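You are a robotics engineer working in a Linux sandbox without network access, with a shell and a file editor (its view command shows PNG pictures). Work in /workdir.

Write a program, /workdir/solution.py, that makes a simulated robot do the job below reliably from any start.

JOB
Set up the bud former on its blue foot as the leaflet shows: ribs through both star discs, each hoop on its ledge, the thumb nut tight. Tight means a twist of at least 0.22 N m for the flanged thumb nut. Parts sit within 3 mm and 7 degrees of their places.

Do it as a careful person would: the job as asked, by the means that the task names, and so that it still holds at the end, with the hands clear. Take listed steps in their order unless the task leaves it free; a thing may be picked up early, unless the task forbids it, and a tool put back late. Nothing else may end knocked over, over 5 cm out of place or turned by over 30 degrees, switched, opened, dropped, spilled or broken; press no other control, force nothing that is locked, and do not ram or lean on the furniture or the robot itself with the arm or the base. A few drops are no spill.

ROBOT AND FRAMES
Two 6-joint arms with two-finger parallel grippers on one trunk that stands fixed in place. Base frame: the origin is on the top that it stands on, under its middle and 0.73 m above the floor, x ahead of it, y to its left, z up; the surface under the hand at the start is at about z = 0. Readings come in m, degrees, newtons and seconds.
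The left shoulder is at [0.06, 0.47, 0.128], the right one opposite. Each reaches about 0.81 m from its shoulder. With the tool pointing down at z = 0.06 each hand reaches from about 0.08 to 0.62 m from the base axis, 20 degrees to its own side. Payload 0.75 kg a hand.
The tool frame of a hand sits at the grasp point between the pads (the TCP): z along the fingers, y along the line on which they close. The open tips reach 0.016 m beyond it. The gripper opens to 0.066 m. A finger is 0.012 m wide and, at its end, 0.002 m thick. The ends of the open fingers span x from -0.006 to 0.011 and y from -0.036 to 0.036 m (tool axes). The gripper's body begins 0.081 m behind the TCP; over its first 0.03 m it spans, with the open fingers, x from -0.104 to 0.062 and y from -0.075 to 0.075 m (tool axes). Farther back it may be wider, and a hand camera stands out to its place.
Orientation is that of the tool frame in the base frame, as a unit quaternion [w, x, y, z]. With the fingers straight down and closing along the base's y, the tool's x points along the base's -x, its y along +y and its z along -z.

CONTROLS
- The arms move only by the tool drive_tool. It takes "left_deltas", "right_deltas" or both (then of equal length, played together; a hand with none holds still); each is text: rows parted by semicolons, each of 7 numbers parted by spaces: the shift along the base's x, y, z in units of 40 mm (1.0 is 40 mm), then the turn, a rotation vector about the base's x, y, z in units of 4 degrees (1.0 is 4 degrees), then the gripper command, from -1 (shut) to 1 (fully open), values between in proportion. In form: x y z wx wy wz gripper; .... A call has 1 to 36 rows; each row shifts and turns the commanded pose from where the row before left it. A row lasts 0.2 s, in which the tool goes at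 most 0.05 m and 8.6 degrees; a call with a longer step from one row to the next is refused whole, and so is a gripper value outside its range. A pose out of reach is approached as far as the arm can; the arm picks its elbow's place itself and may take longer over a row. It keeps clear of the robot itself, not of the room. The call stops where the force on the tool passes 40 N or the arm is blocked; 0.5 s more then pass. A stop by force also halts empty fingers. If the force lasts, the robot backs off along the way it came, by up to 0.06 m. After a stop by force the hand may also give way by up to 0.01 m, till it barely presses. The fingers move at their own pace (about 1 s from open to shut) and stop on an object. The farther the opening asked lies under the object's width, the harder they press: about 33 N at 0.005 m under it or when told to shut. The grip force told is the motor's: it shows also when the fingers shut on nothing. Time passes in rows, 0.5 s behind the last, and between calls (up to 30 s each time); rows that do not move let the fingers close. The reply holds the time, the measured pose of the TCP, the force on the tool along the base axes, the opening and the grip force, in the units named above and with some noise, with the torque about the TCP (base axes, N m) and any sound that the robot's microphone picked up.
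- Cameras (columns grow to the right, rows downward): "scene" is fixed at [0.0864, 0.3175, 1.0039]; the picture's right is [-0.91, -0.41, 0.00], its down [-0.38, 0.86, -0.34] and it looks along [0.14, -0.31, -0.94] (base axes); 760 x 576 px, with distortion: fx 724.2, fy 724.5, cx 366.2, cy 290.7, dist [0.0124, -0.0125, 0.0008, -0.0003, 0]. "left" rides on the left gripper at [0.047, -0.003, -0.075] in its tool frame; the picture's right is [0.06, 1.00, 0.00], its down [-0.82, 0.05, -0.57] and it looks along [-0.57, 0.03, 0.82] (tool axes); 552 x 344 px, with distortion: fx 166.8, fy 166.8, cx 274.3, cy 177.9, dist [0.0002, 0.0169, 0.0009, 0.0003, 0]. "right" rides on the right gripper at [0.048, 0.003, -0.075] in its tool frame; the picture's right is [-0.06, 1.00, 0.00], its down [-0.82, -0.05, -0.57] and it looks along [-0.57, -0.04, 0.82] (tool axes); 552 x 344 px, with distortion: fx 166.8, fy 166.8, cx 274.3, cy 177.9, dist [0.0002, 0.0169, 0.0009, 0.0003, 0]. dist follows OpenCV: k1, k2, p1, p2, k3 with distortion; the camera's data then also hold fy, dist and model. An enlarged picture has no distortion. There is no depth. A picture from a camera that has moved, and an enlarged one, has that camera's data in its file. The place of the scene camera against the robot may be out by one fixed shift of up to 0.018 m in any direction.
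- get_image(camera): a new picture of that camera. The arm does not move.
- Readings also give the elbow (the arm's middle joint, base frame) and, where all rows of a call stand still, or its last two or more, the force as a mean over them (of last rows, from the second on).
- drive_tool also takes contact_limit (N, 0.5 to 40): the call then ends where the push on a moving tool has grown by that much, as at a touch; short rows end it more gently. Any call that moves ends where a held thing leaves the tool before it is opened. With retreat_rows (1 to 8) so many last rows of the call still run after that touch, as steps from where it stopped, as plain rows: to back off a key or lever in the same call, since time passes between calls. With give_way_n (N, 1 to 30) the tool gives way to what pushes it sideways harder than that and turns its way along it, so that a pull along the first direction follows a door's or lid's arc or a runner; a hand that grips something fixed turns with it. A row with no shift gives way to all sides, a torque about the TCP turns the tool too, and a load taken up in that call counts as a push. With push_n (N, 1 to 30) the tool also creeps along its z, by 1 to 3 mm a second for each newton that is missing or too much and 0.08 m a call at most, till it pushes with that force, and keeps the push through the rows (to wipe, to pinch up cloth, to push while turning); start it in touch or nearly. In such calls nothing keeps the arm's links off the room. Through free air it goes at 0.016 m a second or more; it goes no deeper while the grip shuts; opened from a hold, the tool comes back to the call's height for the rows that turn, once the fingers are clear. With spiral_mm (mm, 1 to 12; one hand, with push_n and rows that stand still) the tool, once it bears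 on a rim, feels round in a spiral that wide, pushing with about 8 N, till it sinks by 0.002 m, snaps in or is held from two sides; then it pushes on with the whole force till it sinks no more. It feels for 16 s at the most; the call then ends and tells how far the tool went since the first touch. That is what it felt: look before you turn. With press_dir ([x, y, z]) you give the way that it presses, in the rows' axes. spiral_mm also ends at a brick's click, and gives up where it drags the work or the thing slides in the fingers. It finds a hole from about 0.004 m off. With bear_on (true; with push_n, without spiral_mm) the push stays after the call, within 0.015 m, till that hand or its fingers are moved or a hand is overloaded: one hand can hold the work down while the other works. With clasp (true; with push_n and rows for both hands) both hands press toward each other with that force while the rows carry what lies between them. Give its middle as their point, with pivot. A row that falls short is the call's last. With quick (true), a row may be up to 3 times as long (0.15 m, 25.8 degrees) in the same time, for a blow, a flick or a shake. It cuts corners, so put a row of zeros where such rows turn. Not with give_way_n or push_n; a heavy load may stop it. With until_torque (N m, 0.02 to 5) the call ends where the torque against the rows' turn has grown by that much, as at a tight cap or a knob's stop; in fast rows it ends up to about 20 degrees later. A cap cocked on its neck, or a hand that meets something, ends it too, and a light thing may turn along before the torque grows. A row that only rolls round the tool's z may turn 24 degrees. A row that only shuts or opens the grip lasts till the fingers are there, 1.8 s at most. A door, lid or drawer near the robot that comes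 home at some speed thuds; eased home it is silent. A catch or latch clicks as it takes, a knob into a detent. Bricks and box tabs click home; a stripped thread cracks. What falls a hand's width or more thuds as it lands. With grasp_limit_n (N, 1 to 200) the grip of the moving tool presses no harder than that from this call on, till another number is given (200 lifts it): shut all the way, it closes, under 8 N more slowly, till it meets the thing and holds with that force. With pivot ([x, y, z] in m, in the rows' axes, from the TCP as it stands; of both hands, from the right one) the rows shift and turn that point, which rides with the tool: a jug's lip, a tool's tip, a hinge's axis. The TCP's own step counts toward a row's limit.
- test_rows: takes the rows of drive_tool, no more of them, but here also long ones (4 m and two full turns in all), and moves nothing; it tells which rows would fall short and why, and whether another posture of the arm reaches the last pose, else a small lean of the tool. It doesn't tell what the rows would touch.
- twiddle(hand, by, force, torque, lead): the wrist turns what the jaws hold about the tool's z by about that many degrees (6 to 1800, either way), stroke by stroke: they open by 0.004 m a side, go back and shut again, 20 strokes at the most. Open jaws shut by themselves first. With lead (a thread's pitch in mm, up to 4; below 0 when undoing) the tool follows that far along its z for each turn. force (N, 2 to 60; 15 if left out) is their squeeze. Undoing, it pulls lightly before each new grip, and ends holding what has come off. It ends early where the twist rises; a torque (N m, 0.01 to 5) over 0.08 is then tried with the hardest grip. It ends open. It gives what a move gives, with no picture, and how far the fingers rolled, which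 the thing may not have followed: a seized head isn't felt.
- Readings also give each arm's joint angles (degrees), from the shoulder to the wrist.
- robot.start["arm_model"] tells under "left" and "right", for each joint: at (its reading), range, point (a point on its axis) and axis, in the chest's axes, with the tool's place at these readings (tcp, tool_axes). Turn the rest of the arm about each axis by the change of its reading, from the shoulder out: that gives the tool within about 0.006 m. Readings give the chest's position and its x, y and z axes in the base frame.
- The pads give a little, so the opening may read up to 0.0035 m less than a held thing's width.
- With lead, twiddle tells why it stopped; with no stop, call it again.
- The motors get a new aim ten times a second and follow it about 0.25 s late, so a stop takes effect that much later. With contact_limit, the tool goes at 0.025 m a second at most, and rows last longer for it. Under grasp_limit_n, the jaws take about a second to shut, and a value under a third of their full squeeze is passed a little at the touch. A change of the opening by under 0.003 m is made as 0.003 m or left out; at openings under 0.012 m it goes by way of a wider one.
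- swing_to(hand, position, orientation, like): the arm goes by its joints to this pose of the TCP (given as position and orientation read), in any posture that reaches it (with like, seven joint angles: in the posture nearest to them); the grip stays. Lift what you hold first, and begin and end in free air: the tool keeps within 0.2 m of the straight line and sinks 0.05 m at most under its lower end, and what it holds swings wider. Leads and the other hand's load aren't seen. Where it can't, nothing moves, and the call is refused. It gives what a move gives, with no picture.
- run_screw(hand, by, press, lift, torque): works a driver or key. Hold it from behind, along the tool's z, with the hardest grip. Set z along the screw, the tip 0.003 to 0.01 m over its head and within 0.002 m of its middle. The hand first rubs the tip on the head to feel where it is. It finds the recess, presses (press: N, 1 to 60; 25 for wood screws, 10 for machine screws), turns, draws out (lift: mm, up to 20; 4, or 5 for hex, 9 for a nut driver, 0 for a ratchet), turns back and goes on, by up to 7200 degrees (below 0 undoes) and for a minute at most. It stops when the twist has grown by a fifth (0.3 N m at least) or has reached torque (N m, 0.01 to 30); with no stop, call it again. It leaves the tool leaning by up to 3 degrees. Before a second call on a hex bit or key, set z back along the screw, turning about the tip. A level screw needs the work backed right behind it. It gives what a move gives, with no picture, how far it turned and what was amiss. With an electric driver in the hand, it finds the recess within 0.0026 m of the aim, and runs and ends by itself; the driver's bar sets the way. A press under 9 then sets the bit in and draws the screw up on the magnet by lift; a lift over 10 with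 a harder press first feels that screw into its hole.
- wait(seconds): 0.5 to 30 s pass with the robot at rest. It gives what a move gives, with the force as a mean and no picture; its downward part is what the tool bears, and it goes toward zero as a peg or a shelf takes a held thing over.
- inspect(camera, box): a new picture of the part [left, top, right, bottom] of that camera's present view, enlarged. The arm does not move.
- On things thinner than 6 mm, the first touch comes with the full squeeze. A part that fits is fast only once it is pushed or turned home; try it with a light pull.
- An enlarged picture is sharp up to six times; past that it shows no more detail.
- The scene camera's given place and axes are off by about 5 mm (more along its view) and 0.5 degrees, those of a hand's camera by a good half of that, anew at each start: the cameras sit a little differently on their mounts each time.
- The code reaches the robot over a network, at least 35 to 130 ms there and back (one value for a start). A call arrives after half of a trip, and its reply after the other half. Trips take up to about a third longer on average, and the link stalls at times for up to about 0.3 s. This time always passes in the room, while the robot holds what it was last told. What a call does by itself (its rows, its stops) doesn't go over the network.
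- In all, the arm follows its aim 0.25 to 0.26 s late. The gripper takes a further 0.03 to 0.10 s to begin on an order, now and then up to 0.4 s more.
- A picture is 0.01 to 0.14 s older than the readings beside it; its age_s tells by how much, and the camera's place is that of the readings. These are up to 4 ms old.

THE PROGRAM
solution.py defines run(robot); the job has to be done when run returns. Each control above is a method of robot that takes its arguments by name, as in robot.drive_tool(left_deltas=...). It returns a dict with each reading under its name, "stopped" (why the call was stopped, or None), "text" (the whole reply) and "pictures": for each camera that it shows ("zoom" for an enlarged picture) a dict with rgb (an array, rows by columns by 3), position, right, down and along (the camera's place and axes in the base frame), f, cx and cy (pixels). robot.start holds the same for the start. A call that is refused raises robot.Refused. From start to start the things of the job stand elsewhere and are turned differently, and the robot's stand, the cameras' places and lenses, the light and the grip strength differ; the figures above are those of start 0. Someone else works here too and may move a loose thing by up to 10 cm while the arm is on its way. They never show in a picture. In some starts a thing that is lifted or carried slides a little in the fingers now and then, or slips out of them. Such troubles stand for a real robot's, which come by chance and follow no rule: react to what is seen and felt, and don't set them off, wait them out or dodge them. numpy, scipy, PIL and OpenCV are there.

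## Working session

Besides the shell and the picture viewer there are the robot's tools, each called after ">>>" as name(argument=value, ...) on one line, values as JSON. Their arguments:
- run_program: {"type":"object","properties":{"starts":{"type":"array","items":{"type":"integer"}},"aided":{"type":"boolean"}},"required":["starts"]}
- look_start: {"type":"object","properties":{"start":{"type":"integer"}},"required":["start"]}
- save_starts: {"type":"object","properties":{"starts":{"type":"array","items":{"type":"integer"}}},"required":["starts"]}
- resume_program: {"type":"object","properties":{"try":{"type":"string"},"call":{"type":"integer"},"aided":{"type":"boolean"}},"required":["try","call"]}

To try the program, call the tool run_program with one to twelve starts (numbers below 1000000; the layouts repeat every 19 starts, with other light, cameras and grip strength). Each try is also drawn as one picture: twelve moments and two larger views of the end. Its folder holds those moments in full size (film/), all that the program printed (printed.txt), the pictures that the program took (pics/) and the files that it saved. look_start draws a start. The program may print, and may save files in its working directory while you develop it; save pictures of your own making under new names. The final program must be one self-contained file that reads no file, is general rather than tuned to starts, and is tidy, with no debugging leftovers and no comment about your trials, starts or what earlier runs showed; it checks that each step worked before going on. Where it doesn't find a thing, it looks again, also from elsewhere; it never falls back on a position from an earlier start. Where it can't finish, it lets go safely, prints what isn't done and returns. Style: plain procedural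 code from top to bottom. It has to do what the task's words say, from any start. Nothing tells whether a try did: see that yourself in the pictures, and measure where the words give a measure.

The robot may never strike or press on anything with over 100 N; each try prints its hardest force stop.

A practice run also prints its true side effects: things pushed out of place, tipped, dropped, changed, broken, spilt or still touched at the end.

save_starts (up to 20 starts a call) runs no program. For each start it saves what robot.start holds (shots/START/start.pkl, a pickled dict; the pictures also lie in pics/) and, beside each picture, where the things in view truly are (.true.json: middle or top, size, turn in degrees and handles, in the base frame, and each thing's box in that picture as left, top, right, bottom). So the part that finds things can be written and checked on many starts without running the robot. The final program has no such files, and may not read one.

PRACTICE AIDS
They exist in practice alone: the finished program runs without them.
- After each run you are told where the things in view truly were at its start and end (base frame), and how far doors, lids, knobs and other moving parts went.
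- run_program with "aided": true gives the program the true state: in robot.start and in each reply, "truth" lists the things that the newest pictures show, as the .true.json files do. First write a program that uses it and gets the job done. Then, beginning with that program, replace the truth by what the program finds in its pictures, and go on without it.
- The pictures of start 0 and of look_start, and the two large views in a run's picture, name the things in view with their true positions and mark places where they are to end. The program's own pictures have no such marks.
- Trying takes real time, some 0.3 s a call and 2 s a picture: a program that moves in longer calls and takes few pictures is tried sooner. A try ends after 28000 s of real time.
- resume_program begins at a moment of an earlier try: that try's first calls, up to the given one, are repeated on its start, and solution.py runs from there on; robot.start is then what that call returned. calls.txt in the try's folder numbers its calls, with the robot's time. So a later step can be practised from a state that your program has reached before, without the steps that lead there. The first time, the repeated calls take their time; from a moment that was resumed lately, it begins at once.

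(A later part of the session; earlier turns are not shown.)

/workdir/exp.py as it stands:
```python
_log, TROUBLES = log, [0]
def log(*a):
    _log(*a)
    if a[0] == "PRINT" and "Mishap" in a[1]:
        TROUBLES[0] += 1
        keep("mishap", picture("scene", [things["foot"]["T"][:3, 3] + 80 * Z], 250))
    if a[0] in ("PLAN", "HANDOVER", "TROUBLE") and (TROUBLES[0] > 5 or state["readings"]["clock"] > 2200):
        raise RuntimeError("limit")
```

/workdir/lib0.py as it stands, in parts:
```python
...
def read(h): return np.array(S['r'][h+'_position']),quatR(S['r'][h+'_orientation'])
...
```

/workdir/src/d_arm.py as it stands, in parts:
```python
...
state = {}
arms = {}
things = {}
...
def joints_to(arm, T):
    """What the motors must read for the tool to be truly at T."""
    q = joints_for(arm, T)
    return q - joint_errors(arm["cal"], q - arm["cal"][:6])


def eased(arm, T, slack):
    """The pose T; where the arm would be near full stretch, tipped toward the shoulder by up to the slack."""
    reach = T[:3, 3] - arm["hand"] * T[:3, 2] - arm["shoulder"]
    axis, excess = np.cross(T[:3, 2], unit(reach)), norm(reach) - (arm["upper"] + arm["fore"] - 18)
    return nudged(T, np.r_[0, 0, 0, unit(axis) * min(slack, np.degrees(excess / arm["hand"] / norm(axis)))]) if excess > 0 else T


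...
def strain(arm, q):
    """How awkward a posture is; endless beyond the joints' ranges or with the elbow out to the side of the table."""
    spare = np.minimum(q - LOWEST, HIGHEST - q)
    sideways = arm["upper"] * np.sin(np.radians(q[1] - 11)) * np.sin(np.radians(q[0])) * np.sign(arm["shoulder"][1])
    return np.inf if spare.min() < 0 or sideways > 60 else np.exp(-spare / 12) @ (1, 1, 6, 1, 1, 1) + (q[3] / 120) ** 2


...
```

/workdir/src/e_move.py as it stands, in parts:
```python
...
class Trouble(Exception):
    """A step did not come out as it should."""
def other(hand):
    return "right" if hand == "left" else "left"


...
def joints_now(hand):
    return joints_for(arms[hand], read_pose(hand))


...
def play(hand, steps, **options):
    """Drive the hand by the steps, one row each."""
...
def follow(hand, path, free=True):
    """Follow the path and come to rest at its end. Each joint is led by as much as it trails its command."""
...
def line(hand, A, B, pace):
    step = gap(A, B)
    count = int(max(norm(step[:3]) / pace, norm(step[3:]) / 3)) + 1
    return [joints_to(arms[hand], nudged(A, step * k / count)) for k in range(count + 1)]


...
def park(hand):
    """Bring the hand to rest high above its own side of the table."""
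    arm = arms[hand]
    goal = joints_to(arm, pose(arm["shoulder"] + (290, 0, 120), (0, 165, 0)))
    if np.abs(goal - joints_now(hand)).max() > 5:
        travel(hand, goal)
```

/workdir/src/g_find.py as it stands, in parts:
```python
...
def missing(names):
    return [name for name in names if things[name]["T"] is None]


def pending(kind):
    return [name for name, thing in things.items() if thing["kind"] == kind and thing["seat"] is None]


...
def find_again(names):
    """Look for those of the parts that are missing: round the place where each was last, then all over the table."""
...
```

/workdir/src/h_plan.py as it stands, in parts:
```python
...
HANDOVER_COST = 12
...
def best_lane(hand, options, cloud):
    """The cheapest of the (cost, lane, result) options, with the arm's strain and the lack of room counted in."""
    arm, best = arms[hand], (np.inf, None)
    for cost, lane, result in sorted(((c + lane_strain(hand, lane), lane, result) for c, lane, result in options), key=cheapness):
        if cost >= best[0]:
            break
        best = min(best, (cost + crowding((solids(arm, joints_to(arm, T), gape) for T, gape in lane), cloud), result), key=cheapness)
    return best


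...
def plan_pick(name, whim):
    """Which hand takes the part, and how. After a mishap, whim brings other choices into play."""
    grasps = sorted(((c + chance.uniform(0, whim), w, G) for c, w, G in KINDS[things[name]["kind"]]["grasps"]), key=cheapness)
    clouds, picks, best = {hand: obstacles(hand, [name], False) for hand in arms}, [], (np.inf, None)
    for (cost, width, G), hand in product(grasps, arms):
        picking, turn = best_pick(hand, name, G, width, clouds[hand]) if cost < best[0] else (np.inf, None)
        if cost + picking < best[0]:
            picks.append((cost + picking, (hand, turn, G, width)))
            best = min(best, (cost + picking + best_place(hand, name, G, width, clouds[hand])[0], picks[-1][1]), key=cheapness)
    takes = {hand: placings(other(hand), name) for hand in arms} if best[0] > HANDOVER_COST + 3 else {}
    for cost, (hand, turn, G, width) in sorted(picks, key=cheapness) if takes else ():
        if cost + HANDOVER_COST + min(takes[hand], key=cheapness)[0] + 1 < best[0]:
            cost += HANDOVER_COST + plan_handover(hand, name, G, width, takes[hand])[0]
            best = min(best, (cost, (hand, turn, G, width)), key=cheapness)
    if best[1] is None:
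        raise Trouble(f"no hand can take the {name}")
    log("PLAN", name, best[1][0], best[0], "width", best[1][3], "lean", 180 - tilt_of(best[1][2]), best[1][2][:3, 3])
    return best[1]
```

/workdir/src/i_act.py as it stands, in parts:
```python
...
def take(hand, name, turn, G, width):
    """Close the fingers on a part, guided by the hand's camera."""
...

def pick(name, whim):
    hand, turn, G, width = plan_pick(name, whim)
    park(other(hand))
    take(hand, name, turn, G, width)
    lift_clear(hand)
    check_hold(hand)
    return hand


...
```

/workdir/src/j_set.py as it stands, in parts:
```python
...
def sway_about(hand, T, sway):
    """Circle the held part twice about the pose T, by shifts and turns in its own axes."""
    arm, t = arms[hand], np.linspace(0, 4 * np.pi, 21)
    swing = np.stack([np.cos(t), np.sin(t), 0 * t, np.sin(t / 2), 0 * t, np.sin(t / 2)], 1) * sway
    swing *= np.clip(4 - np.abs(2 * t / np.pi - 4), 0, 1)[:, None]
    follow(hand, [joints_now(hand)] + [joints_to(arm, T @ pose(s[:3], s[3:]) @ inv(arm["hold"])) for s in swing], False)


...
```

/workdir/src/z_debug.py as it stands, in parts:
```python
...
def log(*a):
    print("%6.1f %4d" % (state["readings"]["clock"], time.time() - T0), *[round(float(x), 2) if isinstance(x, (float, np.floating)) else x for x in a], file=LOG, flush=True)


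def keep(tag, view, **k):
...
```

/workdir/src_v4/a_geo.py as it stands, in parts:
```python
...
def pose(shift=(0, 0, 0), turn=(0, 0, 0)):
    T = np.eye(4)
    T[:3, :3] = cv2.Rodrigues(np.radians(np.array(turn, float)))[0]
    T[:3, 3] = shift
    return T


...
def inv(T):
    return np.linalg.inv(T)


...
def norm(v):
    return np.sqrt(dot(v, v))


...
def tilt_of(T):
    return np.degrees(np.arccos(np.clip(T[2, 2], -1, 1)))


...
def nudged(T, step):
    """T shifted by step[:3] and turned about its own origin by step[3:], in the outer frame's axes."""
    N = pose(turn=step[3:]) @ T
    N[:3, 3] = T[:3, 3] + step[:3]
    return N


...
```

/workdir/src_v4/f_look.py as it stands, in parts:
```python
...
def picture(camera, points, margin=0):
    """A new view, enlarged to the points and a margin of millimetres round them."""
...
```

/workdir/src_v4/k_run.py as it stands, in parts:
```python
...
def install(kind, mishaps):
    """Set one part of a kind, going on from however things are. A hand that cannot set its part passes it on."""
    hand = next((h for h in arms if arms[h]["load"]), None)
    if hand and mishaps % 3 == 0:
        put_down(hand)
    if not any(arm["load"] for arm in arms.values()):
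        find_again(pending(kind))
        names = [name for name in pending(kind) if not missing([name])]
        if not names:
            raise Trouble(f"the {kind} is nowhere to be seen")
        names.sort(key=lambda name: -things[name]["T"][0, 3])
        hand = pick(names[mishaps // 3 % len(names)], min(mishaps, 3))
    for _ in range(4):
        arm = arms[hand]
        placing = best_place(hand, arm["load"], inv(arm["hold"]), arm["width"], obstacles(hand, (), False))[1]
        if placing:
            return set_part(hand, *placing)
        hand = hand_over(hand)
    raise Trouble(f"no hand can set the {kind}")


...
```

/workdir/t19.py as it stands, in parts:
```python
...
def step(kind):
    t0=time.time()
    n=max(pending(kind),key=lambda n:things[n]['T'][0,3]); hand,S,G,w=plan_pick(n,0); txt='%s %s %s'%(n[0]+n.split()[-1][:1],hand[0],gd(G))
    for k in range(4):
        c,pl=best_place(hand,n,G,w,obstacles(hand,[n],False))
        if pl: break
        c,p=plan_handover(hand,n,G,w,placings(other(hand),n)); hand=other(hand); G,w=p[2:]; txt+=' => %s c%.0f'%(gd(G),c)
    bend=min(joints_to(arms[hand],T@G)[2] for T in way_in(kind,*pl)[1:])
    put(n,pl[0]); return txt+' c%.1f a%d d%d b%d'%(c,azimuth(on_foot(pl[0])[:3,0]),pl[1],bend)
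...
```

```bash
cd /workdir && python3 - <<'EOF'
def sub(path, old, new, count=1):
    s = open(path).read()
    assert s.count(old) >= 1, (path, old)
    open(path, "w").write(s.replace(old, new, count))
sub("src/d_arm.py", '''norm(reach) - (arm["upper"] + arm["fore"] - 18)''', '''norm(reach) + 3 * (1 + slack) - arm["upper"] - arm["fore"]''')
sub("src/d_arm.py", '''    return np.inf if spare.min() < 0 or sideways > 60 else np.exp(-spare / 12) @ (1, 1, 6, 1, 1, 1) + (q[3] / 120) ** 2
''', '''    if spare.min() < 0 or sideways > 60:
        return np.inf
    return np.exp(-spare / 12).sum() + 9 * np.exp(-spare[2] / 8) + (q[3] / 120) ** 2
''')
sub("src/e_move.py", "[joints_to(arms[hand], nudged(A, step * k / count)) for k", "[joints_to(arms[hand], eased(arms[hand], nudged(A, step * k / count), 1.5)) for k")
sub("src/j_set.py", '''[joints_to(arm, T @ pose(s[:3], s[3:]) @ inv(arm["hold"])) for s in swing], False)''', '''[joints_to(arm, eased(arm, P, 1.5)) for P in tools], False)''')
sub("src/j_set.py", '''    follow(hand, [joints_now(hand)] + [joints_to(arm, eased''', '''    tools = [T @ pose(s[:3], s[3:]) @ inv(arm["hold"]) for s in swing]
    follow(hand, [joints_now(hand)] + [joints_to(arm, eased''')
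sub("src/h_plan.py", '''    """Which hand takes the part, and how. After a mishap, whim brings other choices into play."""''',
 '''    """The cost of setting a part, and which hand takes it how. After a mishap, whim brings other choices into play."""''')
sub("src/h_plan.py", "picks.append((cost + picking, (hand, turn, G, width)))", "picks.append((cost + picking, (hand, name, turn, G, width)))")
sub("src/h_plan.py", "for cost, (hand, turn, G, width) in sorted(picks", "for cost, (hand, _, turn, G, width) in sorted(picks")
sub("src/h_plan.py", "best = min(best, (cost, (hand, turn, G, width)), key=cheapness)", "best = min(best, (cost, (hand, name, turn, G, width)), key=cheapness)")
s=open("src/h_plan.py").read(); s=s[:s.index("    if best[1] is None:\n        raise Trouble(f\"no hand can take")]+"    return best\n"; open("src/h_plan.py","w").write(s)
sub("src/i_act.py", '''def pick(name, whim):
    hand, turn, G, width = plan_pick(name, whim)
    park(other(hand))
    take(hand, name, turn, G, width)
''', '''def pick(names, whim):
    """Pick up the first of the parts that is easy to set, or else the easiest."""
    cost, plan = np.inf, None
    for name in names:
        if cost > HANDOVER_COST:
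            cost, plan = min((cost, plan), plan_pick(name, whim), key=cheapness)
    if plan is None:
        raise Trouble(f"no hand can take the {names[0]}")
    log("PLAN", plan[1], plan[0], cost, "width", plan[4], "lean", 180 - tilt_of(plan[3]), plan[3][:3, 3])
    hand = plan[0]
    park(other(hand))
    take(*plan)
''')
sub("src/k_run.py", '''        find_again(pending(kind))
        names = [name for name in pending(kind) if not missing([name])]
''', '''        if mishaps or missing(pending(kind)) == pending(kind):
            find_again(pending(kind))
        names = sorted((name for name in pending(kind) if not missing([name])), key=lambda name: things[name]["T"][0, 3])
''')
sub("src/k_run.py", '''        names.sort(key=lambda name: -things[name]["T"][0, 3])
        hand = pick(names[mishaps // 3 % len(names)], min(mishaps, 3))
''', '''        hand = pick(np.roll(names, 1 + mishaps // 3)[:2].tolist(), min(mishaps, 3))
''')
s=open('t19.py').read().replace("""n=max(pending(kind),key=lambda n:things[n]['T'][0,3]); hand,S,G,w=plan_pick(n,0);""","""cost,plan=np.inf,None
    for n in np.roll(sorted(pending(kind),key=lambda n:things[n]['T'][0,3]),1)[:2].tolist():
        if cost>HANDOVER_COST: cost,plan=min((cost,plan),plan_pick(n,0),key=cheapness)
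    hand,n,S,G,w=plan;"""); open('t19.py','w').write(s)
EOF
(OMP_NUM_THREADS=1 python3 t19.py 3 9 10 > v/p1.txt 2>&1 &) ; OMP_NUM_THREADS=1 timeout 560 python3 t19.py 12 16 18 > v/p2.txt 2>&1; sleep 3; cat v/p1.txt v/p2.txt; ./build.sh && time python3 dry.py runs/027_start9/state_72.pkl
```

```text
3 [371. -27.] 48 s
  ss l L60 z31 c1.4 a0 d8 b55 | wd l L30 z13 c1.2 a-89 d0 b41 | ls l L-40 z45 c1.0 a150 d0 b60 | nd l L30 z15 c0.2 a-179 d0 b57 | r8 l L50 z133 c3.4 a0 d0 b41 | r7 r L-30 z76 c0.8 a-44 d0 b44 | r6 l L-30 z76 c3.6 a45 d0 b24 | r5 r L-30 z73 c0.2 a-89 d0 b84 | r4 l L-20 z74 c0.3 a90 d0 b65 | r3 r L-30 z76 c0.5 a-134 d0 b92 | r2 l L-30 z73 c0.6 a135 d0 b81 | r1 r L-20 z76 c0.3 a-179 d0 b65 | lh r L24 z10 c0.8 a157 d0 b59 | mh r L24 z10 c1.0 a157 d0 b57 | sh r L33 z9 c1.8 a157 d0 b68 | nn r L20 z23 c0.3 a30 d0 b53
9 [369. -33.] 44 s
  ss l L60 z31 c1.2 a0 d8 b54 | wd l L30 z13 c1.5 a-90 d0 b39 | ls l L-40 z45 c1.0 a149 d0 b59 | nd l L30 z15 c0.2 a179 d0 b56 | r8 l L65 z131 c3.1 a0 d0 b50 | r7 r L-30 z92 c1.1 a-45 d0 b45 | r6 r L-30 z92 c6.5 a179 d0 b69 | r5 r L-30 z76 c6.2 a-90 d0 b85 | r4 l L-30 z73 c5.0 a44 d0 b20 | r3 l L-20 z74 c0.3 a89 d0 b63 | r2 r L-30 z76 c0.5 a-135 d0 b94 | r1 l L-20 z74 c0.9 a134 d0 b69 | lh r L15 z11 c1.2 a157 d8 b49 | mh r L24 z10 c1.0 a157 d0 b59 | sh r L33 z9 c1.3 a112 d0 b64 | nn r L10 z23 c1.3 a29 d0 b39
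10 [365.  21.] 52 s
  ss l L60 z31 c1.2 a0 d8 b71 | wd l L30 z13 c0.3 a-89 d0 b60 | ls l L30 z49 c0.6 a-89 d0 b60 | nd l L20 z15 c0.2 a-179 d0 b60 | r8 l L30 z134 c2.3 a0 d0 b43 | r7 l L30 z134 c8.1 a-89 d0 b49 | r6 l L-10 z91 c1.5 a45 d0 b40 | r5 l L-10 z134 c6.3 a135 d0 b54 | r4 l L-20 z92 c6.5 a-179 d0 b60 | r3 l L-20 z92 c6.5 a90 d0 b72 | r2 r L-50 z133 c5.0 a-44 d0 b25 | r1 r L-30 z76 c0.4 a-134 d0 b82 | lh r L24 z10 c1.0 a157 d0 b46 | mh r L24 z10 c1.3 a157 d0 b44 | sh r L24 z10 c2.7 a157 d0 b43 | nn l L20 z23 c0.3 a-59 d0 b52
12 [319.  71.] 63 s
  ss l L60 z31 c1.2 a0 d8 b88 | wd l L30 z13 c0.2 a-89 d0 b79 | ls l L20 z49 c0.5 a-89 d0 b70 | nd l L20 z15 c0.1 a-179 d0 b79 | r8 l L10 z134 c0.9 a0 d0 b52 | r7 l L-20 z92 c0.5 a45 d0 b68 | r6 l L-10 z133 c6.2 a-179 d0 b67 | r5 l L-20 z92 c6.5 a90 d0 b90 | r4 l L-20 z92 c6.7 a135 d0 b95 | r3 r L-60 z132 c3.7 a-44 d0 b31 | r2 r L-40 z91 c0.8 a-89 d0 b78 | r1 l L-20 z74 c0.7 a-134 d0 b48 | lh l L24 z10 c0.8 a67 d0 b74 | mh r L33 z9 c0.8 a157 d0 b51 | sh l L33 z9 c1.3 a-22 d0 b70 | nn l L-20 z21 c0.3 a60 d0 b67
16 [372. -33.] 46 s
  ss l L60 z31 c1.2 a0 d8 b54 | wd l L30 z13 c1.4 a-90 d0 b40 | ls l L40 z48 c0.7 a-90 d0 b55 | nd l L30 z15 c0.3 a179 d0 b55 | r8 l L65 z131 c3.1 a0 d0 b50 | r7 r L-50 z91 c1.4 a-45 d0 b46 | r6 l L-10 z91 c6.7 a89 d0 b47 | r5 r L-50 z133 c6.4 a179 d0 b72 | r4 l L-20 z92 c6.6 a134 d0 b64 | r3 r L-30 z92 c6.6 a-90 d0 b82 | r2 r L-30 z76 c6.5 a-135 d0 b93 | r1 l L-30 z73 c6.4 a44 d0 b18 | lh r L15 z11 c1.3 a156 d8 b48 | mh r L24 z10 c0.9 a156 d0 b59 | sh r L33 z9 c1.3 a111 d0 b64 | nn r L10 z23 c1.4 a29 d0 b38
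18 [380. -27.] 101 s
  ss l L60 z31 c1.2 a0 d8 b55 | wd l L30 z15 c0.9 a-90 d8 b67 | ls r L40 z48 c0.7 a89 d0 b68 | nd l L30 z15 c0.2 a-90 d0 b63 | r8 l L65 z131 c3.1 a0 d0 b51 | r1 r L-40 z75 c1.2 a-45 d0 b41 | r2 r L-40 z75 c6.3 a179 d0 b74 | r3 l L-20 z132 c6.6 a89 d0 b45 | r4 l L-20 z92 c6.6 a134 d0 b64 | r5 l L-30 z76 c9.3 a44 d0 b15 | r7 l L30 z131 => L-30 z73 c1 c0.2 a-90 d0 b83 | r6 l L65 z127 => L-30 z76 c1 c0.5 a-135 d0 b91 | lh r L24 z10 c0.8 a157 d0 b58 | mh r L24 z10 c1.0 a157 d0 b56 | sh r L24 z10 c2.0 a157 d0 b55 | nn l L30 z22 c0.4 a-60 d0 b49
The bud former is set up and its nut is tight.
 156.3    2 PLAN short sleeve left 1.77 width 24 lean 60.0 [-5.68  0.   31.17]
 173.9    2 PLACE short sleeve left drop 8 -0.33
 215.9    5 PLAN wide disc left 2.24 width 54.39 lean 30.0 [ -0.   -43.39  13.16]
 235.7    5 PLACE wide disc left drop 0 -90.33
 271.7    8 PLAN long sleeve left 1.17 width 24 lean 40.0 [ 7.06  0.   45.52]
 293.1    9 PLACE long sleeve left drop 0 149.67
 329.5   10 PLAN narrow disc left 0.84 width 41.61 lean 30.0 [ -0.   -32.67  15.66]
 349.3   10 PLACE narrow disc left drop 0 179.67
 373.3   12 PLAN rib 8 left 5.67 width 6 lean 65.0 [ 22.81   0.   131.65]
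 389.5   12 PLACE rib 8 left drop 0 -0.33
 432.1   15 PLAN rib 7 right 3.96 width 6 lean 30.0 [50.83 -0.   92.18]
 455.9   15 PLACE rib 7 right drop 0 -45.33
 497.3   18 PLAN rib 6 right 8.21 width 6 lean 30.0 [50.83 -0.   92.18]
 520.3   18 PLACE rib 6 right drop 0 179.67
 562.7   22 PLAN rib 5 right 7.61 width 6 lean 30.0 [56.83 -0.   76.18]
 587.1   22 PLACE rib 5 right drop 0 -90.33
 628.9   26 PLAN rib 4 left 6.92 width 6 lean 30.0 [61.17  0.   73.68]
 651.7   26 PLACE rib 4 left drop 0 44.67
 694.9   28 PLAN rib 3 left 1.47 width 6 lean 20.0 [60.09  0.   74.66]
 720.9   28 PLACE rib 3 left drop 0 89.67
 763.9   30 PLAN rib 2 right 1.79 width 6 lean 30.0 [56.83 -0.   76.18]
 787.1   30 PLACE rib 2 right drop 0 -135.33
 826.3   32 PLAN rib 1 left 1.24 width 6 lean 20.0 [60.09  0.   74.66]
 849.5   33 PLACE rib 1 left drop 0 134.67
 890.9   41 PLAN large hoop right 2.12 width 4 lean 15.0 [ 2.5  72.48 11.11]
 923.3   41 PLACE large hoop right drop 8 157.17
 952.7   50 PLAN middle hoop right 2.69 width 4 lean 24.0 [-2.5  61.18 10.51]
 973.5   50 PLACE middle hoop right drop 0 157.17
1000.7   66 PLAN small hoop right 3.87 width 4 lean 24.0 [-2.5  45.18 10.51]
1021.7   67 PLACE small hoop right drop 0 157.17
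1045.3   68 PLAN nut right 3.33 width 29 lean 10.0 [ 0.7   0.19 23.28]
1062.5   68 PLACE nut right drop 0 29.67
1224.3   69 PRINT The bud former is set up and its nut is tight.
1224.3   69 END

real	1m10.708s
user	1m12.646s
sys	0m0.168s
```

```bash
cd /workdir && python3 - <<'EOF'
def sub(path, old, new, count=1):
    s = open(path).read()
    assert s.count(old) >= 1, (path, old)
    open(path, "w").write(s.replace(old, new, count))
sub("src/h_plan.py", '''    """The cost of setting a part, and which hand takes it how. After a mishap, whim brings other choices into play."""''',
 '''    """Which hand takes the part and how, if any can. After a mishap, whim brings other choices into play."""''')
sub("src/h_plan.py", '''(hand, name, turn, G, width)), key=cheapness)
    return best
''', '''(hand, name, turn, G, width)), key=cheapness)
    log("PLAN", name, best[0], best[1] and (best[1][0], best[1][4], round(180 - tilt_of(best[1][3])), best[1][3][:3, 3]))
    return best[1]
''')
s=open("src/i_act.py").read(); a=s.index("def pick("); b=s.index("    hand = plan[0]")
s=s[:a]+'''def pick(names, whim):
    """Pick up the first of the parts that a hand can take."""
    plan = next(filter(None, (plan_pick(name, whim) for name in names)), None)
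    if plan is None:
        raise Trouble(f"no hand can take the {names[0]}")
'''+s[b:]; open("src/i_act.py","w").write(s)
sub("src/k_run.py", 'key=lambda name: things[name]["T"][0, 3])', 'key=lambda name: -things[name]["T"][0, 3])')
sub("src/k_run.py", 'np.roll(names, 1 + mishaps // 3)[:2].tolist()', 'np.roll(names, -(mishaps // 3)).tolist()')
s=open('t19.py').read(); a=s.index("cost,plan=np.inf,None"); b=s.index("hand,n,S,G,w=plan;")
s=s[:a]+"plan=next(filter(None,(plan_pick(n,0) for n in sorted(pending(kind),key=lambda n:-things[n]['T'][0,3]))))\n    "+s[b:]; open('t19.py','w').write(s)
sub("exp.py", '''    if a[0] in ("PLAN", "HANDOVER", "TROUBLE") and (TROUBLES[0] > 5 or state["readings"]["clock"] > 2200):''',
'''    if a[0] == "PLACE" and "hoop" in a[1]:
        keep("lifted", picture("scene", [things[a[1]]["T"][:3, 3]], 160))
    if a[0] in ("PLAN", "HANDOVER", "TROUBLE", "refoot") and (TROUBLES[0] > 6 or state["readings"]["clock"] > 2300):''')
EOF
./build.sh && time python3 dry.py runs/027_start12/state_*[0-9][0-9].pkl 2>&1 | tail -3; ls runs/027_start12/
```

```text
1254.7   84 PRINT The bud former is set up and its nut is tight.
1254.7   84 END

calls.txt
film
film.png
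log.txt
moves.pkl
pics
printed.txt
solution.py
state_101.pkl
state_133.pkl
state_160.pkl
state_250.pkl
state_285.pkl
state_337.pkl
state_380.pkl
state_417.pkl
state_459.pkl
state_624.pkl
state_72.pkl
views.pkl
real	1m26.305s
user	1m27.684s
sys	0m0.176s
```

>>> run_program(starts=[114,121,122,124,126,127,130,132])

```text
start 114: the program ran to its end; ended at 1770 s after 776 calls; force stops 0; side effects: none; picture: runs/028_start114/film.png
truly, at the start (base frame, m): plywood rib middle [0.228, 0.115, 0.082], turned -93.0 degrees; plywood rib middle [0.264, 0.113, 0.082], turned -93.0 degrees; plywood rib middle [0.3, 0.112, 0.082], turned -93.0 degrees; plywood rib middle [0.336, 0.11, 0.082], turned -93.0 degrees; plywood rib middle [0.372, 0.108, 0.082], turned -93.0 degrees; plywood rib middle [0.408, 0.107, 0.082], turned -93.0 degrees; plywood rib middle [0.444, 0.105, 0.082], turned -93.0 degrees; plywood rib middle [0.48, 0.103, 0.082], turned -93.0 degrees; short sleeve middle [0.127, 0.013, 0.018], turned 45.0 degrees; wide star disc middle [0.259, 0.253, 0.028], turned -162.0 degrees; long sleeve middle [0.144, 0.294, 0.026], turned -108.0 degrees; narrow star disc middle [0.454, 0.316, 0.028], turned -162.0 degrees; large former hoop middle [0.192, -0.232, 0.03], turned 176.0 degrees; middle former hoop middle [0.35, -0.244, 0.03], turned 176.0 degrees; small former hoop middle [0.192, -0.232, 0.03], turned 176.0 degrees; flanged thumb nut middle [0.458, 0.016, 0.01], turned 96.0 degrees
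truly, at the end (base frame, m): plywood rib middle [0.274, -0.027, 0.086], turned 178.0 degrees; plywood rib middle [0.285, -0.06, 0.086], turned -137.0 degrees; plywood rib middle [0.289, 0.004, 0.086], turned 133.0 degrees; plywood rib middle [0.317, -0.076, 0.086], turned -92.0 degrees; plywood rib middle [0.322, 0.016, 0.086], turned 88.0 degrees; plywood rib middle [0.354, 0.001, 0.086], turned 43.0 degrees; plywood rib middle [0.35, -0.064, 0.086], turned -47.0 degrees; plywood rib middle [0.365, -0.032, 0.086], turned -1.0 degrees; wide star disc middle [0.32, -0.03, 0.056], turned -3.0 degrees; long sleeve middle [0.32, -0.03, 0.086], turned 162.0 degrees; narrow star disc middle [0.32, -0.03, 0.116], turned 174.0 degrees; large former hoop middle [0.319, -0.03, 0.074], turned -29.0 degrees; middle former hoop middle [0.319, -0.03, 0.108], turned -45.0 degrees; small former hoop middle [0.319, -0.03, 0.138], turned -77.0 degrees; flanged thumb nut middle [0.32, -0.03, 0.166], turned 115.0 degrees; pink petal middle [0.31, -0.495, 0.057], turned 0.0 degrees
Mishap: no hand can set the rib
The bud former is set up and its nut is tight.

start 121: the program ran to its end; ended at 1502 s after 626 calls; force stops 0; side effects: former rib is still touched; picture: runs/028_start121/film.png
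truly, at the start (base frame, m): plywood rib middle [0.227, 0.096, 0.082], turned -81.0 degrees; plywood rib middle [0.263, 0.102, 0.082], turned -81.0 degrees; plywood rib middle [0.298, 0.107, 0.082], turned -81.0 degrees; plywood rib middle [0.334, 0.112, 0.082], turned -81.0 degrees; plywood rib middle [0.369, 0.118, 0.082], turned -81.0 degrees; plywood rib middle [0.405, 0.123, 0.082], turned -81.0 degrees; plywood rib middle [0.44, 0.129, 0.082], turned -81.0 degrees; plywood rib middle [0.476, 0.134, 0.082], turned -81.0 degrees; short sleeve middle [0.339, 0.307, 0.012], turned 4.0 degrees; wide star disc middle [0.22, 0.245, 0.028], turned 180.0 degrees; long sleeve middle [0.267, 0.316, 0.026], turned 174.0 degrees; narrow star disc middle [0.425, 0.245, 0.028], turned 180.0 degrees; large former hoop middle [0.147, -0.196, 0.03], turned 179.0 degrees; middle former hoop middle [0.305, -0.199, 0.03], turned 179.0 degrees; small former hoop middle [0.147, -0.196, 0.03], turned 179.0 degrees; flanged thumb nut middle [0.192, -0.056, 0.01], turned -159.0 degrees
truly, at the end (base frame, m): plywood rib middle [0.227, 0.096, 0.082], turned -81.0 degrees; plywood rib middle [0.262, 0.102, 0.082], turned -81.0 degrees; plywood rib middle [0.298, 0.107, 0.082], turned -81.0 degrees; plywood rib middle [0.333, 0.113, 0.082], turned -81.0 degrees; plywood rib middle [0.369, 0.119, 0.082], turned -81.0 degrees; plywood rib middle [0.228, 0.011, 0.303], turned -74.0 degrees; plywood rib middle [0.44, 0.13, 0.082], turned -81.0 degrees; plywood rib middle [0.042, -0.046, 0.019], turned 22.0 degrees; short sleeve middle [0.319, -0.03, 0.034], turned -14.0 degrees; wide star disc middle [0.32, -0.03, 0.056], turned 0.0 degrees; long sleeve middle [0.321, -0.03, 0.086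], turned 12.0 degrees; narrow star disc middle [0.32, -0.031, 0.116], turned -90.0 degrees; large former hoop middle [0.147, -0.196, 0.03], turned 179.0 degrees; middle former hoop middle [0.305, -0.199, 0.03], turned 179.0 degrees; small former hoop middle [0.147, -0.196, 0.03], turned 179.0 degrees; flanged thumb nut middle [0.192, -0.056, 0.01], turned -159.0 degrees
Mishap: the fingers missed the narrow disc
Mishap: the fingers missed the narrow disc
Mishap: the left hand was stopped: stopped in row 1 (left hand): the held thing left the tool; the commanded pose is now the measured one
Mishap: no hand can set the rib
Mishap: no hand can set the rib
Mishap: no hand can set the rib
Mishap: no hand can set the rib
^^^^^^^^^^^^^^^^^^^^^^^^^^^^^^^^^^^^^^^
  File "solution.py", line 1143, in find_foot
    log("refoot", share, gap(F, T))
    ~~~^^^^^^^^^^^^^^^^^^^^^^^^^^^^
  File "solution.py", line 2007, in log
    raise RuntimeError("limit")
RuntimeError: limit

start 122: the program ran to its end; ended at 1596 s after 685 calls; force stops 0; side effects: none; picture: runs/028_start122/film.png
truly, at the start (base frame, m): plywood rib middle [0.159, 0.105, 0.082], turned -90.0 degrees; plywood rib middle [0.195, 0.105, 0.082], turned -90.0 degrees; plywood rib middle [0.231, 0.106, 0.082], turned -90.0 degrees; plywood rib middle [0.267, 0.106, 0.082], turned -90.0 degrees; plywood rib middle [0.303, 0.106, 0.082], turned -90.0 degrees; plywood rib middle [0.339, 0.106, 0.082], turned -90.0 degrees; plywood rib middle [0.375, 0.106, 0.082], turned -90.0 degrees; plywood rib middle [0.411, 0.106, 0.082], turned -90.0 degrees; short sleeve middle [0.149, 0.255, 0.018], turned 105.0 degrees; wide star disc middle [0.238, 0.252, 0.028], turned 177.0 degrees;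 long sleeve middle [0.321, 0.324, 0.026], turned 136.0 degrees; narrow star disc middle [0.443, 0.243, 0.028], turned 177.0 degrees; large former hoop middle [0.239, -0.212, 0.03], turned 171.0 degrees; middle former hoop middle [0.395, -0.236, 0.03], turned 171.0 degrees; small former hoop middle [0.239, -0.212, 0.03], turned 171.0 degrees; flanged thumb nut middle [0.101, -0.003, 0.01], turned -76.0 degrees
truly, at the end (base frame, m): plywood rib middle [0.274, -0.028, 0.086], turned 179.0 degrees; plywood rib middle [0.289, 0.004, 0.086], turned 134.0 degrees; plywood rib middle [0.287, -0.061, 0.086], turned -134.0 degrees; plywood rib middle [0.318, -0.076, 0.086], turned -91.0 degrees; plywood rib middle [0.322, 0.016, 0.086], turned 89.0 degrees; plywood rib middle [0.354, 0.001, 0.086], turned 44.0 degrees; plywood rib middle [0.351, -0.064, 0.086], turned -46.0 degrees; plywood rib middle [0.366, -0.032, 0.086], turned -1.0 degrees; wide star disc middle [0.32, -0.03, 0.056], turned -1.0 degrees; long sleeve middle [0.32, -0.03, 0.086], turned -25.0 degrees; narrow star disc middle [0.32, -0.03, 0.116], turned 175.0 degrees; large former hoop middle [0.32, -0.03, 0.074], turned -50.0 degrees; middle former hoop middle [0.32, -0.03, 0.108], turned -68.0 degrees; small former hoop middle [0.32, -0.03, 0.138], turned 65.0 degrees; flanged thumb nut middle [0.32, -0.03, 0.166], turned 106.0 degrees; pink petal middle [0.382, -0.495, 0.057], turned 0.0 degrees
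The bud former is set up and its nut is tight.

start 124: the program ran to its end; ended at 971 s after 398 calls; force stops 0; side effects: none; picture: runs/028_start124/film.png
truly, at the start (base frame, m): plywood rib middle [0.284, 0.158, 0.082], turned -92.0 degrees; plywood rib middle [0.32, 0.157, 0.082], turned -92.0 degrees; plywood rib middle [0.356, 0.155, 0.082], turned -92.0 degrees; plywood rib middle [0.392, 0.154, 0.082], turned -92.0 degrees; plywood rib middle [0.428, 0.153, 0.082], turned -92.0 degrees; plywood rib middle [0.464, 0.151, 0.082], turned -92.0 degrees; plywood rib middle [0.5, 0.15, 0.082], turned -92.0 degrees; plywood rib middle [0.536, 0.149, 0.082], turned -92.0 degrees; short sleeve middle [0.39, 0.364, 0.018], turned 94.0 degrees; wide star disc middle [0.29, 0.318, 0.028], turned 177.0 degrees; long sleeve middle [0.227, 0.107, 0.026], turned -56.0 degrees; narrow star disc middle [0.495, 0.307, 0.028], turned 177.0 degrees; large former hoop middle [0.32, -0.175, 0.03], turned -177.0 degrees; middle former hoop middle [0.478, -0.166, 0.03], turned -177.0 degrees; small former hoop middle [0.32, -0.175, 0.03], turned -177.0 degrees; flanged thumb nut middle [0.095, 0.12, 0.01], turned -14.0 degrees
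truly, at the end (base frame, m): plywood rib middle [0.284, 0.158, 0.082], turned -92.0 degrees; plywood rib middle [0.32, 0.157, 0.082], turned -92.0 degrees; plywood rib middle [0.356, 0.155, 0.082], turned -92.0 degrees; plywood rib middle [0.392, 0.154, 0.082], turned -92.0 degrees; plywood rib middle [0.428, 0.153, 0.082], turned -92.0 degrees; plywood rib middle [0.464, 0.151, 0.082], turned -92.0 degrees; plywood rib middle [0.5, 0.15, 0.082], turned -92.0 degrees; plywood rib middle [0.536, 0.149, 0.082], turned -92.0 degrees; short sleeve middle [0.37, 0.02, 0.034], turned 139.0 degrees; wide star disc middle [0.37, 0.02, 0.056], turned 0.0 degrees; long sleeve middle [0.227, 0.107, 0.026], turned -56.0 degrees; narrow star disc middle [0.495, 0.307, 0.028], turned 177.0 degrees; large former hoop middle [0.32, -0.175, 0.03], turned -177.0 degrees; middle former hoop middle [0.478, -0.166, 0.03], turned -177.0 degrees; small former hoop middle [0.32, -0.175, 0.03], turned -177.0 degrees; flanged thumb nut middle [0.095, 0.12, 0.01], turned -14.0 degrees
Mishap: the short sleeve is not where it was
Mishap: the foot is not where it was
Mishap: the wide disc is not where it was
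Mishap: the wide disc is nowhere to be seen
Mishap: the wide disc is nowhere to be seen
Mishap: the wide disc is nowhere to be seen
Mishap: the wide disc is nowhere to be seen
^^^^^^^^^^^^^^^^^^^^^^^^^^^^^^^^^^^^^^^
  File "solution.py", line 1143, in find_foot
    log("refoot", share, gap(F, T))
    ~~~^^^^^^^^^^^^^^^^^^^^^^^^^^^^
  File "solution.py", line 2007, in log
    raise RuntimeError("limit")
RuntimeError: limit

start 126: the program ran to its end; ended at 1867 s after 812 calls; force stops 0; side effects: none; picture: runs/028_start126/film.png
truly, at the start (base frame, m): plywood rib middle [0.176, 0.2, 0.082], turned -90.0 degrees; plywood rib middle [0.212, 0.2, 0.082], turned -90.0 degrees; plywood rib middle [0.248, 0.2, 0.082], turned -90.0 degrees; plywood rib middle [0.284, 0.201, 0.082], turned -90.0 degrees; plywood rib middle [0.32, 0.201, 0.082], turned -90.0 degrees; plywood rib middle [0.356, 0.201, 0.082], turned -90.0 degrees; plywood rib middle [0.392, 0.201, 0.082], turned -90.0 degrees; plywood rib middle [0.428, 0.202, 0.082], turned -90.0 degrees; short sleeve middle [0.35, 0.413, 0.018], turned 90.0 degrees; wide star disc middle [0.237, 0.325, 0.028], turned -176.0 degrees; long sleeve middle [0.434, 0.44, 0.026], turned 100.0 degrees; narrow star disc middle [0.441, 0.341, 0.028], turned -176.0 degrees; large former hoop middle [0.208, -0.141, 0.03], turned -177.0 degrees; middle former hoop middle [0.365, -0.133, 0.03], turned -177.0 degrees; small former hoop middle [0.208, -0.141, 0.03], turned -177.0 degrees; flanged thumb nut middle [0.074, 0.298, 0.01], turned 180.0 degrees
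truly, at the end (base frame, m): plywood rib middle [0.299, 0.069, 0.086], turned -171.0 degrees; plywood rib middle [0.317, 0.039, 0.086], turned -125.0 degrees; plywood rib middle [0.351, 0.029, 0.086], turned -81.0 degrees; plywood rib middle [0.338, 0.121, 0.086], turned 99.0 degrees; plywood rib middle [0.373, 0.112, 0.086], turned 54.0 degrees; plywood rib middle [0.308, 0.103, 0.086], turned 144.0 degrees; plywood rib middle [0.391, 0.082, 0.086], turned 9.0 degrees; plywood rib middle [0.382, 0.047, 0.086], turned -36.0 degrees; short sleeve middle [0.345, 0.075, 0.034], turned 176.0 degrees; wide star disc middle [0.345, 0.075, 0.056], turned -36.0 degrees; long sleeve middle [0.345, 0.075, 0.086], turned 79.0 degrees; narrow star disc middle [0.345, 0.075, 0.116], turned 140.0 degrees; large former hoop middle [0.345, 0.075, 0.074], turned -157.0 degrees; middle former hoop middle [0.345, 0.075, 0.108], turned 82.0 degrees; small former hoop middle [0.345, 0.075, 0.138], turned 118.0 degrees; flanged thumb nut middle [0.345, 0.075, 0.166], turned 116.0 degrees
Mishap: the left hand was stopped: stopped in row 27 (left hand): the held thing left the tool; the commanded pose is now the measured one
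Mishap: the left hand was stopped: stopped in row 32 (left hand): the held thing left the tool; the commanded pose is now the measured one
Mishap: the left hand was stopped: stopped in row 19 (left hand): the held thing left the tool; the commanded pose is now the measured one
The bud former is set up and its nut is tight.

start 127: the program ran to its end; ended at 1774 s after 742 calls; force stops 0; side effects: former rib is still touched; former rib is still touched; picture: runs/028_start127/film.png
truly, at the start (base frame, m): plywood rib middle [0.227, 0.123, 0.082], turned -97.0 degrees; plywood rib middle [0.262, 0.119, 0.082], turned -97.0 degrees; plywood rib middle [0.298, 0.114, 0.082], turned -97.0 degrees; plywood rib middle [0.334, 0.11, 0.082], turned -97.0 degrees; plywood rib middle [0.369, 0.105, 0.082], turned -97.0 degrees; plywood rib middle [0.405, 0.101, 0.082], turned -97.0 degrees; plywood rib middle [0.441, 0.097, 0.082], turned -97.0 degrees; plywood rib middle [0.477, 0.092, 0.082], turned -97.0 degrees; short sleeve middle [0.213, -0.04, 0.018], turned -112.0 degrees; wide star disc middle [0.216, 0.303, 0.028], turned 164.0 degrees; long sleeve middle [0.146, 0.034, 0.026], turned 133.0 degrees; narrow star disc middle [0.414, 0.247, 0.028], turned 164.0 degrees; large former hoop middle [0.201, -0.225, 0.03], turned -175.0 degrees; middle former hoop middle [0.358, -0.211, 0.03], turned -175.0 degrees; small former hoop middle [0.201, -0.225, 0.03], turned -175.0 degrees; flanged thumb nut middle [0.147, 0.148, 0.01], turned -179.0 degrees
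truly, at the end (base frame, m): plywood rib middle [0.226, 0.124, 0.082], turned -97.0 degrees; plywood rib middle [0.262, 0.119, 0.082], turned -97.0 degrees; plywood rib middle [0.297, 0.115, 0.082], turned -97.0 degrees; plywood rib middle [0.388, 0.008, 0.322], turned -90.0 degrees; plywood rib middle [0.369, 0.106, 0.082], turned -97.0 degrees; plywood rib middle [0.272, -0.148, 0.02], turned 2.0 degrees; plywood rib middle [0.44, 0.098, 0.082], turned -97.0 degrees; plywood rib middle [0.019, -0.058, 0.02], turned 12.0 degrees; short sleeve middle [0.319, -0.031, 0.034], turned -139.0 degrees; wide star disc middle [0.32, -0.03, 0.056], turned 4.0 degrees; long sleeve middle [0.32, -0.03, 0.086], turned 85.0 degrees; narrow star disc middle [0.32, -0.03, 0.116], turned -177.0 degrees; large former hoop middle [0.201, -0.225, 0.03], turned -175.0 degrees; middle former hoop middle [0.358, -0.211, 0.03], turned -175.0 degrees; small former hoop middle [0.201, -0.225, 0.03], turned -175.0 degrees; flanged thumb nut middle [0.147, 0.148, 0.01], turned -179.0 degrees
Mishap: the fingers missed the rib 8
Mishap: the rib does not go into the wide disc
Mishap: no hand can set the rib
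Mishap: the fingers missed the rib 6
Mishap: no hand can set the rib
Mishap: no hand can set the rib
Mishap: no hand can set the rib
^^^^^^^^^^^^^^^^^^^^^^^^^^^^^^^^^^^^^^^
  File "solution.py", line 1143, in find_foot
    log("refoot", share, gap(F, T))
    ~~~^^^^^^^^^^^^^^^^^^^^^^^^^^^^
  File "solution.py", line 2007, in log
    raise RuntimeError("limit")
RuntimeError: limit

start 130: the program ran to its end; ended at 1124 s after 461 calls; force stops 0; side effects: none; picture: runs/028_start130/film.png
truly, at the start (base frame, m): plywood rib middle [0.243, 0.104, 0.082], turned -89.0 degrees; plywood rib middle [0.279, 0.105, 0.082], turned -89.0 degrees; plywood rib middle [0.315, 0.106, 0.082], turned -89.0 degrees; plywood rib middle [0.351, 0.106, 0.082], turned -89.0 degrees; plywood rib middle [0.387, 0.107, 0.082], turned -89.0 degrees; plywood rib middle [0.423, 0.107, 0.082], turned -89.0 degrees; plywood rib middle [0.459, 0.108, 0.082], turned -89.0 degrees; plywood rib middle [0.495, 0.109, 0.082], turned -89.0 degrees; short sleeve middle [0.213, 0.044, 0.018], turned 119.0 degrees; wide star disc middle [0.251, 0.238, 0.028], turned -179.0 degrees; long sleeve middle [0.497, 0.324, 0.026], turned 47.0 degrees; narrow star disc middle [0.456, 0.243, 0.028], turned -179.0 degrees; large former hoop middle [0.259, -0.232, 0.03], turned -175.0 degrees; middle former hoop middle [0.417, -0.217, 0.03], turned -175.0 degrees; small former hoop middle [0.259, -0.232, 0.03], turned -175.0 degrees; flanged thumb nut middle [0.185, -0.063, 0.01], turned 18.0 degrees
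truly, at the end (base frame, m): plywood rib middle [0.243, 0.104, 0.082], turned -89.0 degrees; plywood rib middle [0.279, 0.105, 0.082], turned -89.0 degrees; plywood rib middle [0.315, 0.106, 0.082], turned -89.0 degrees; plywood rib middle [0.351, 0.106, 0.082], turned -89.0 degrees; plywood rib middle [0.387, 0.107, 0.082], turned -89.0 degrees; plywood rib middle [0.423, 0.107, 0.082], turned -89.0 degrees; plywood rib middle [0.459, 0.108, 0.082], turned -89.0 degrees; plywood rib middle [0.495, 0.109, 0.082], turned -89.0 degrees; short sleeve middle [0.37, -0.031, 0.034], turned 153.0 degrees; wide star disc middle [0.37, -0.03, 0.056], turned -1.0 degrees; long sleeve middle [0.497, 0.324, 0.026], turned 47.0 degrees; narrow star disc middle [0.456, 0.243, 0.028], turned -179.0 degrees; large former hoop middle [0.259, -0.232, 0.03], turned -175.0 degrees; middle former hoop middle [0.417, -0.217, 0.03], turned -175.0 degrees; small former hoop middle [0.259, -0.232, 0.03], turned -175.0 degrees; flanged thumb nut middle [0.185, -0.063, 0.01], turned 18.0 degrees
Mishap: the foot is not where it was
Mishap: the wide disc is not where it was
Mishap: the wide disc is nowhere to be seen
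Mishap: the wide disc is nowhere to be seen
Mishap: the wide disc is nowhere to be seen
Mishap: the wide disc is nowhere to be seen
Mishap: the wide disc is nowhere to be seen
^^^^^^^^^^^^^^^^^^^^^^^^^^^^^^^^^^^^^^^
  File "solution.py", line 1143, in find_foot
    log("refoot", share, gap(F, T))
    ~~~^^^^^^^^^^^^^^^^^^^^^^^^^^^^
  File "solution.py", line 2007, in log
    raise RuntimeError("limit")
RuntimeError: limit

start 132: the program ran to its end; ended at 1096 s after 449 calls; force stops 0; side effects: none; picture: runs/028_start132/film.png
truly, at the start (base frame, m): plywood rib middle [0.265, 0.136, 0.082], turned -91.0 degrees; plywood rib middle [0.301, 0.136, 0.082], turned -91.0 degrees; plywood rib middle [0.337, 0.135, 0.082], turned -91.0 degrees; plywood rib middle [0.373, 0.135, 0.082], turned -91.0 degrees; plywood rib middle [0.409, 0.134, 0.082], turned -91.0 degrees; plywood rib middle [0.445, 0.133, 0.082], turned -91.0 degrees; plywood rib middle [0.481, 0.133, 0.082], turned -91.0 degrees; plywood rib middle [0.517, 0.132, 0.082], turned -91.0 degrees; short sleeve middle [0.485, 0.339, 0.018], turned -45.0 degrees; wide star disc middle [0.181, 0.254, 0.028], turned 178.0 degrees; long sleeve middle [0.473, -0.019, 0.026], turned 96.0 degrees; narrow star disc middle [0.386, 0.247, 0.028], turned 178.0 degrees; large former hoop middle [0.292, -0.218, 0.03], turned 179.0 degrees; middle former hoop middle [0.45, -0.222, 0.03], turned 179.0 degrees; small former hoop middle [0.292, -0.218, 0.03], turned 179.0 degrees; flanged thumb nut middle [0.505, 0.057, 0.01], turned -95.0 degrees
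truly, at the end (base frame, m): plywood rib middle [0.265, 0.136, 0.082], turned -91.0 degrees; plywood rib middle [0.301, 0.136, 0.082], turned -91.0 degrees; plywood rib middle [0.337, 0.135, 0.082], turned -91.0 degrees; plywood rib middle [0.373, 0.135, 0.082], turned -91.0 degrees; plywood rib middle [0.409, 0.134, 0.082], turned -91.0 degrees; plywood rib middle [0.445, 0.133, 0.082], turned -91.0 degrees; plywood rib middle [0.481, 0.133, 0.082], turned -91.0 degrees; plywood rib middle [0.517, 0.132, 0.082], turned -91.0 degrees; short sleeve middle [0.37, -0.029, 0.034], turned 45.0 degrees; wide star disc middle [0.37, -0.03, 0.056], turned 90.0 degrees; long sleeve middle [0.473, -0.019, 0.026], turned 96.0 degrees; narrow star disc middle [0.386, 0.247, 0.028], turned 178.0 degrees; large former hoop middle [0.292, -0.218, 0.03], turned 179.0 degrees; middle former hoop middle [0.45, -0.222, 0.03], turned 179.0 degrees; small former hoop middle [0.292, -0.218, 0.03], turned 179.0 degrees; flanged thumb nut middle [0.505, 0.057, 0.01], turned -95.0 degrees
Mishap: the foot is not where it was
Mishap: the wide disc is not where it was
Mishap: the wide disc is nowhere to be seen
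Mishap: the wide disc is nowhere to be seen
Mishap: the wide disc is nowhere to be seen
Mishap: the wide disc is nowhere to be seen
Mishap: the wide disc is nowhere to be seen
^^^^^^^^^^^^^^^^^^^^^^^^^^^^^^^^^^^^^^^
  File "solution.py", line 1143, in find_foot
    log("refoot", share, gap(F, T))
    ~~~^^^^^^^^^^^^^^^^^^^^^^^^^^^^
  File "solution.py", line 2007, in log
    raise RuntimeError("limit")
RuntimeError: limit
```

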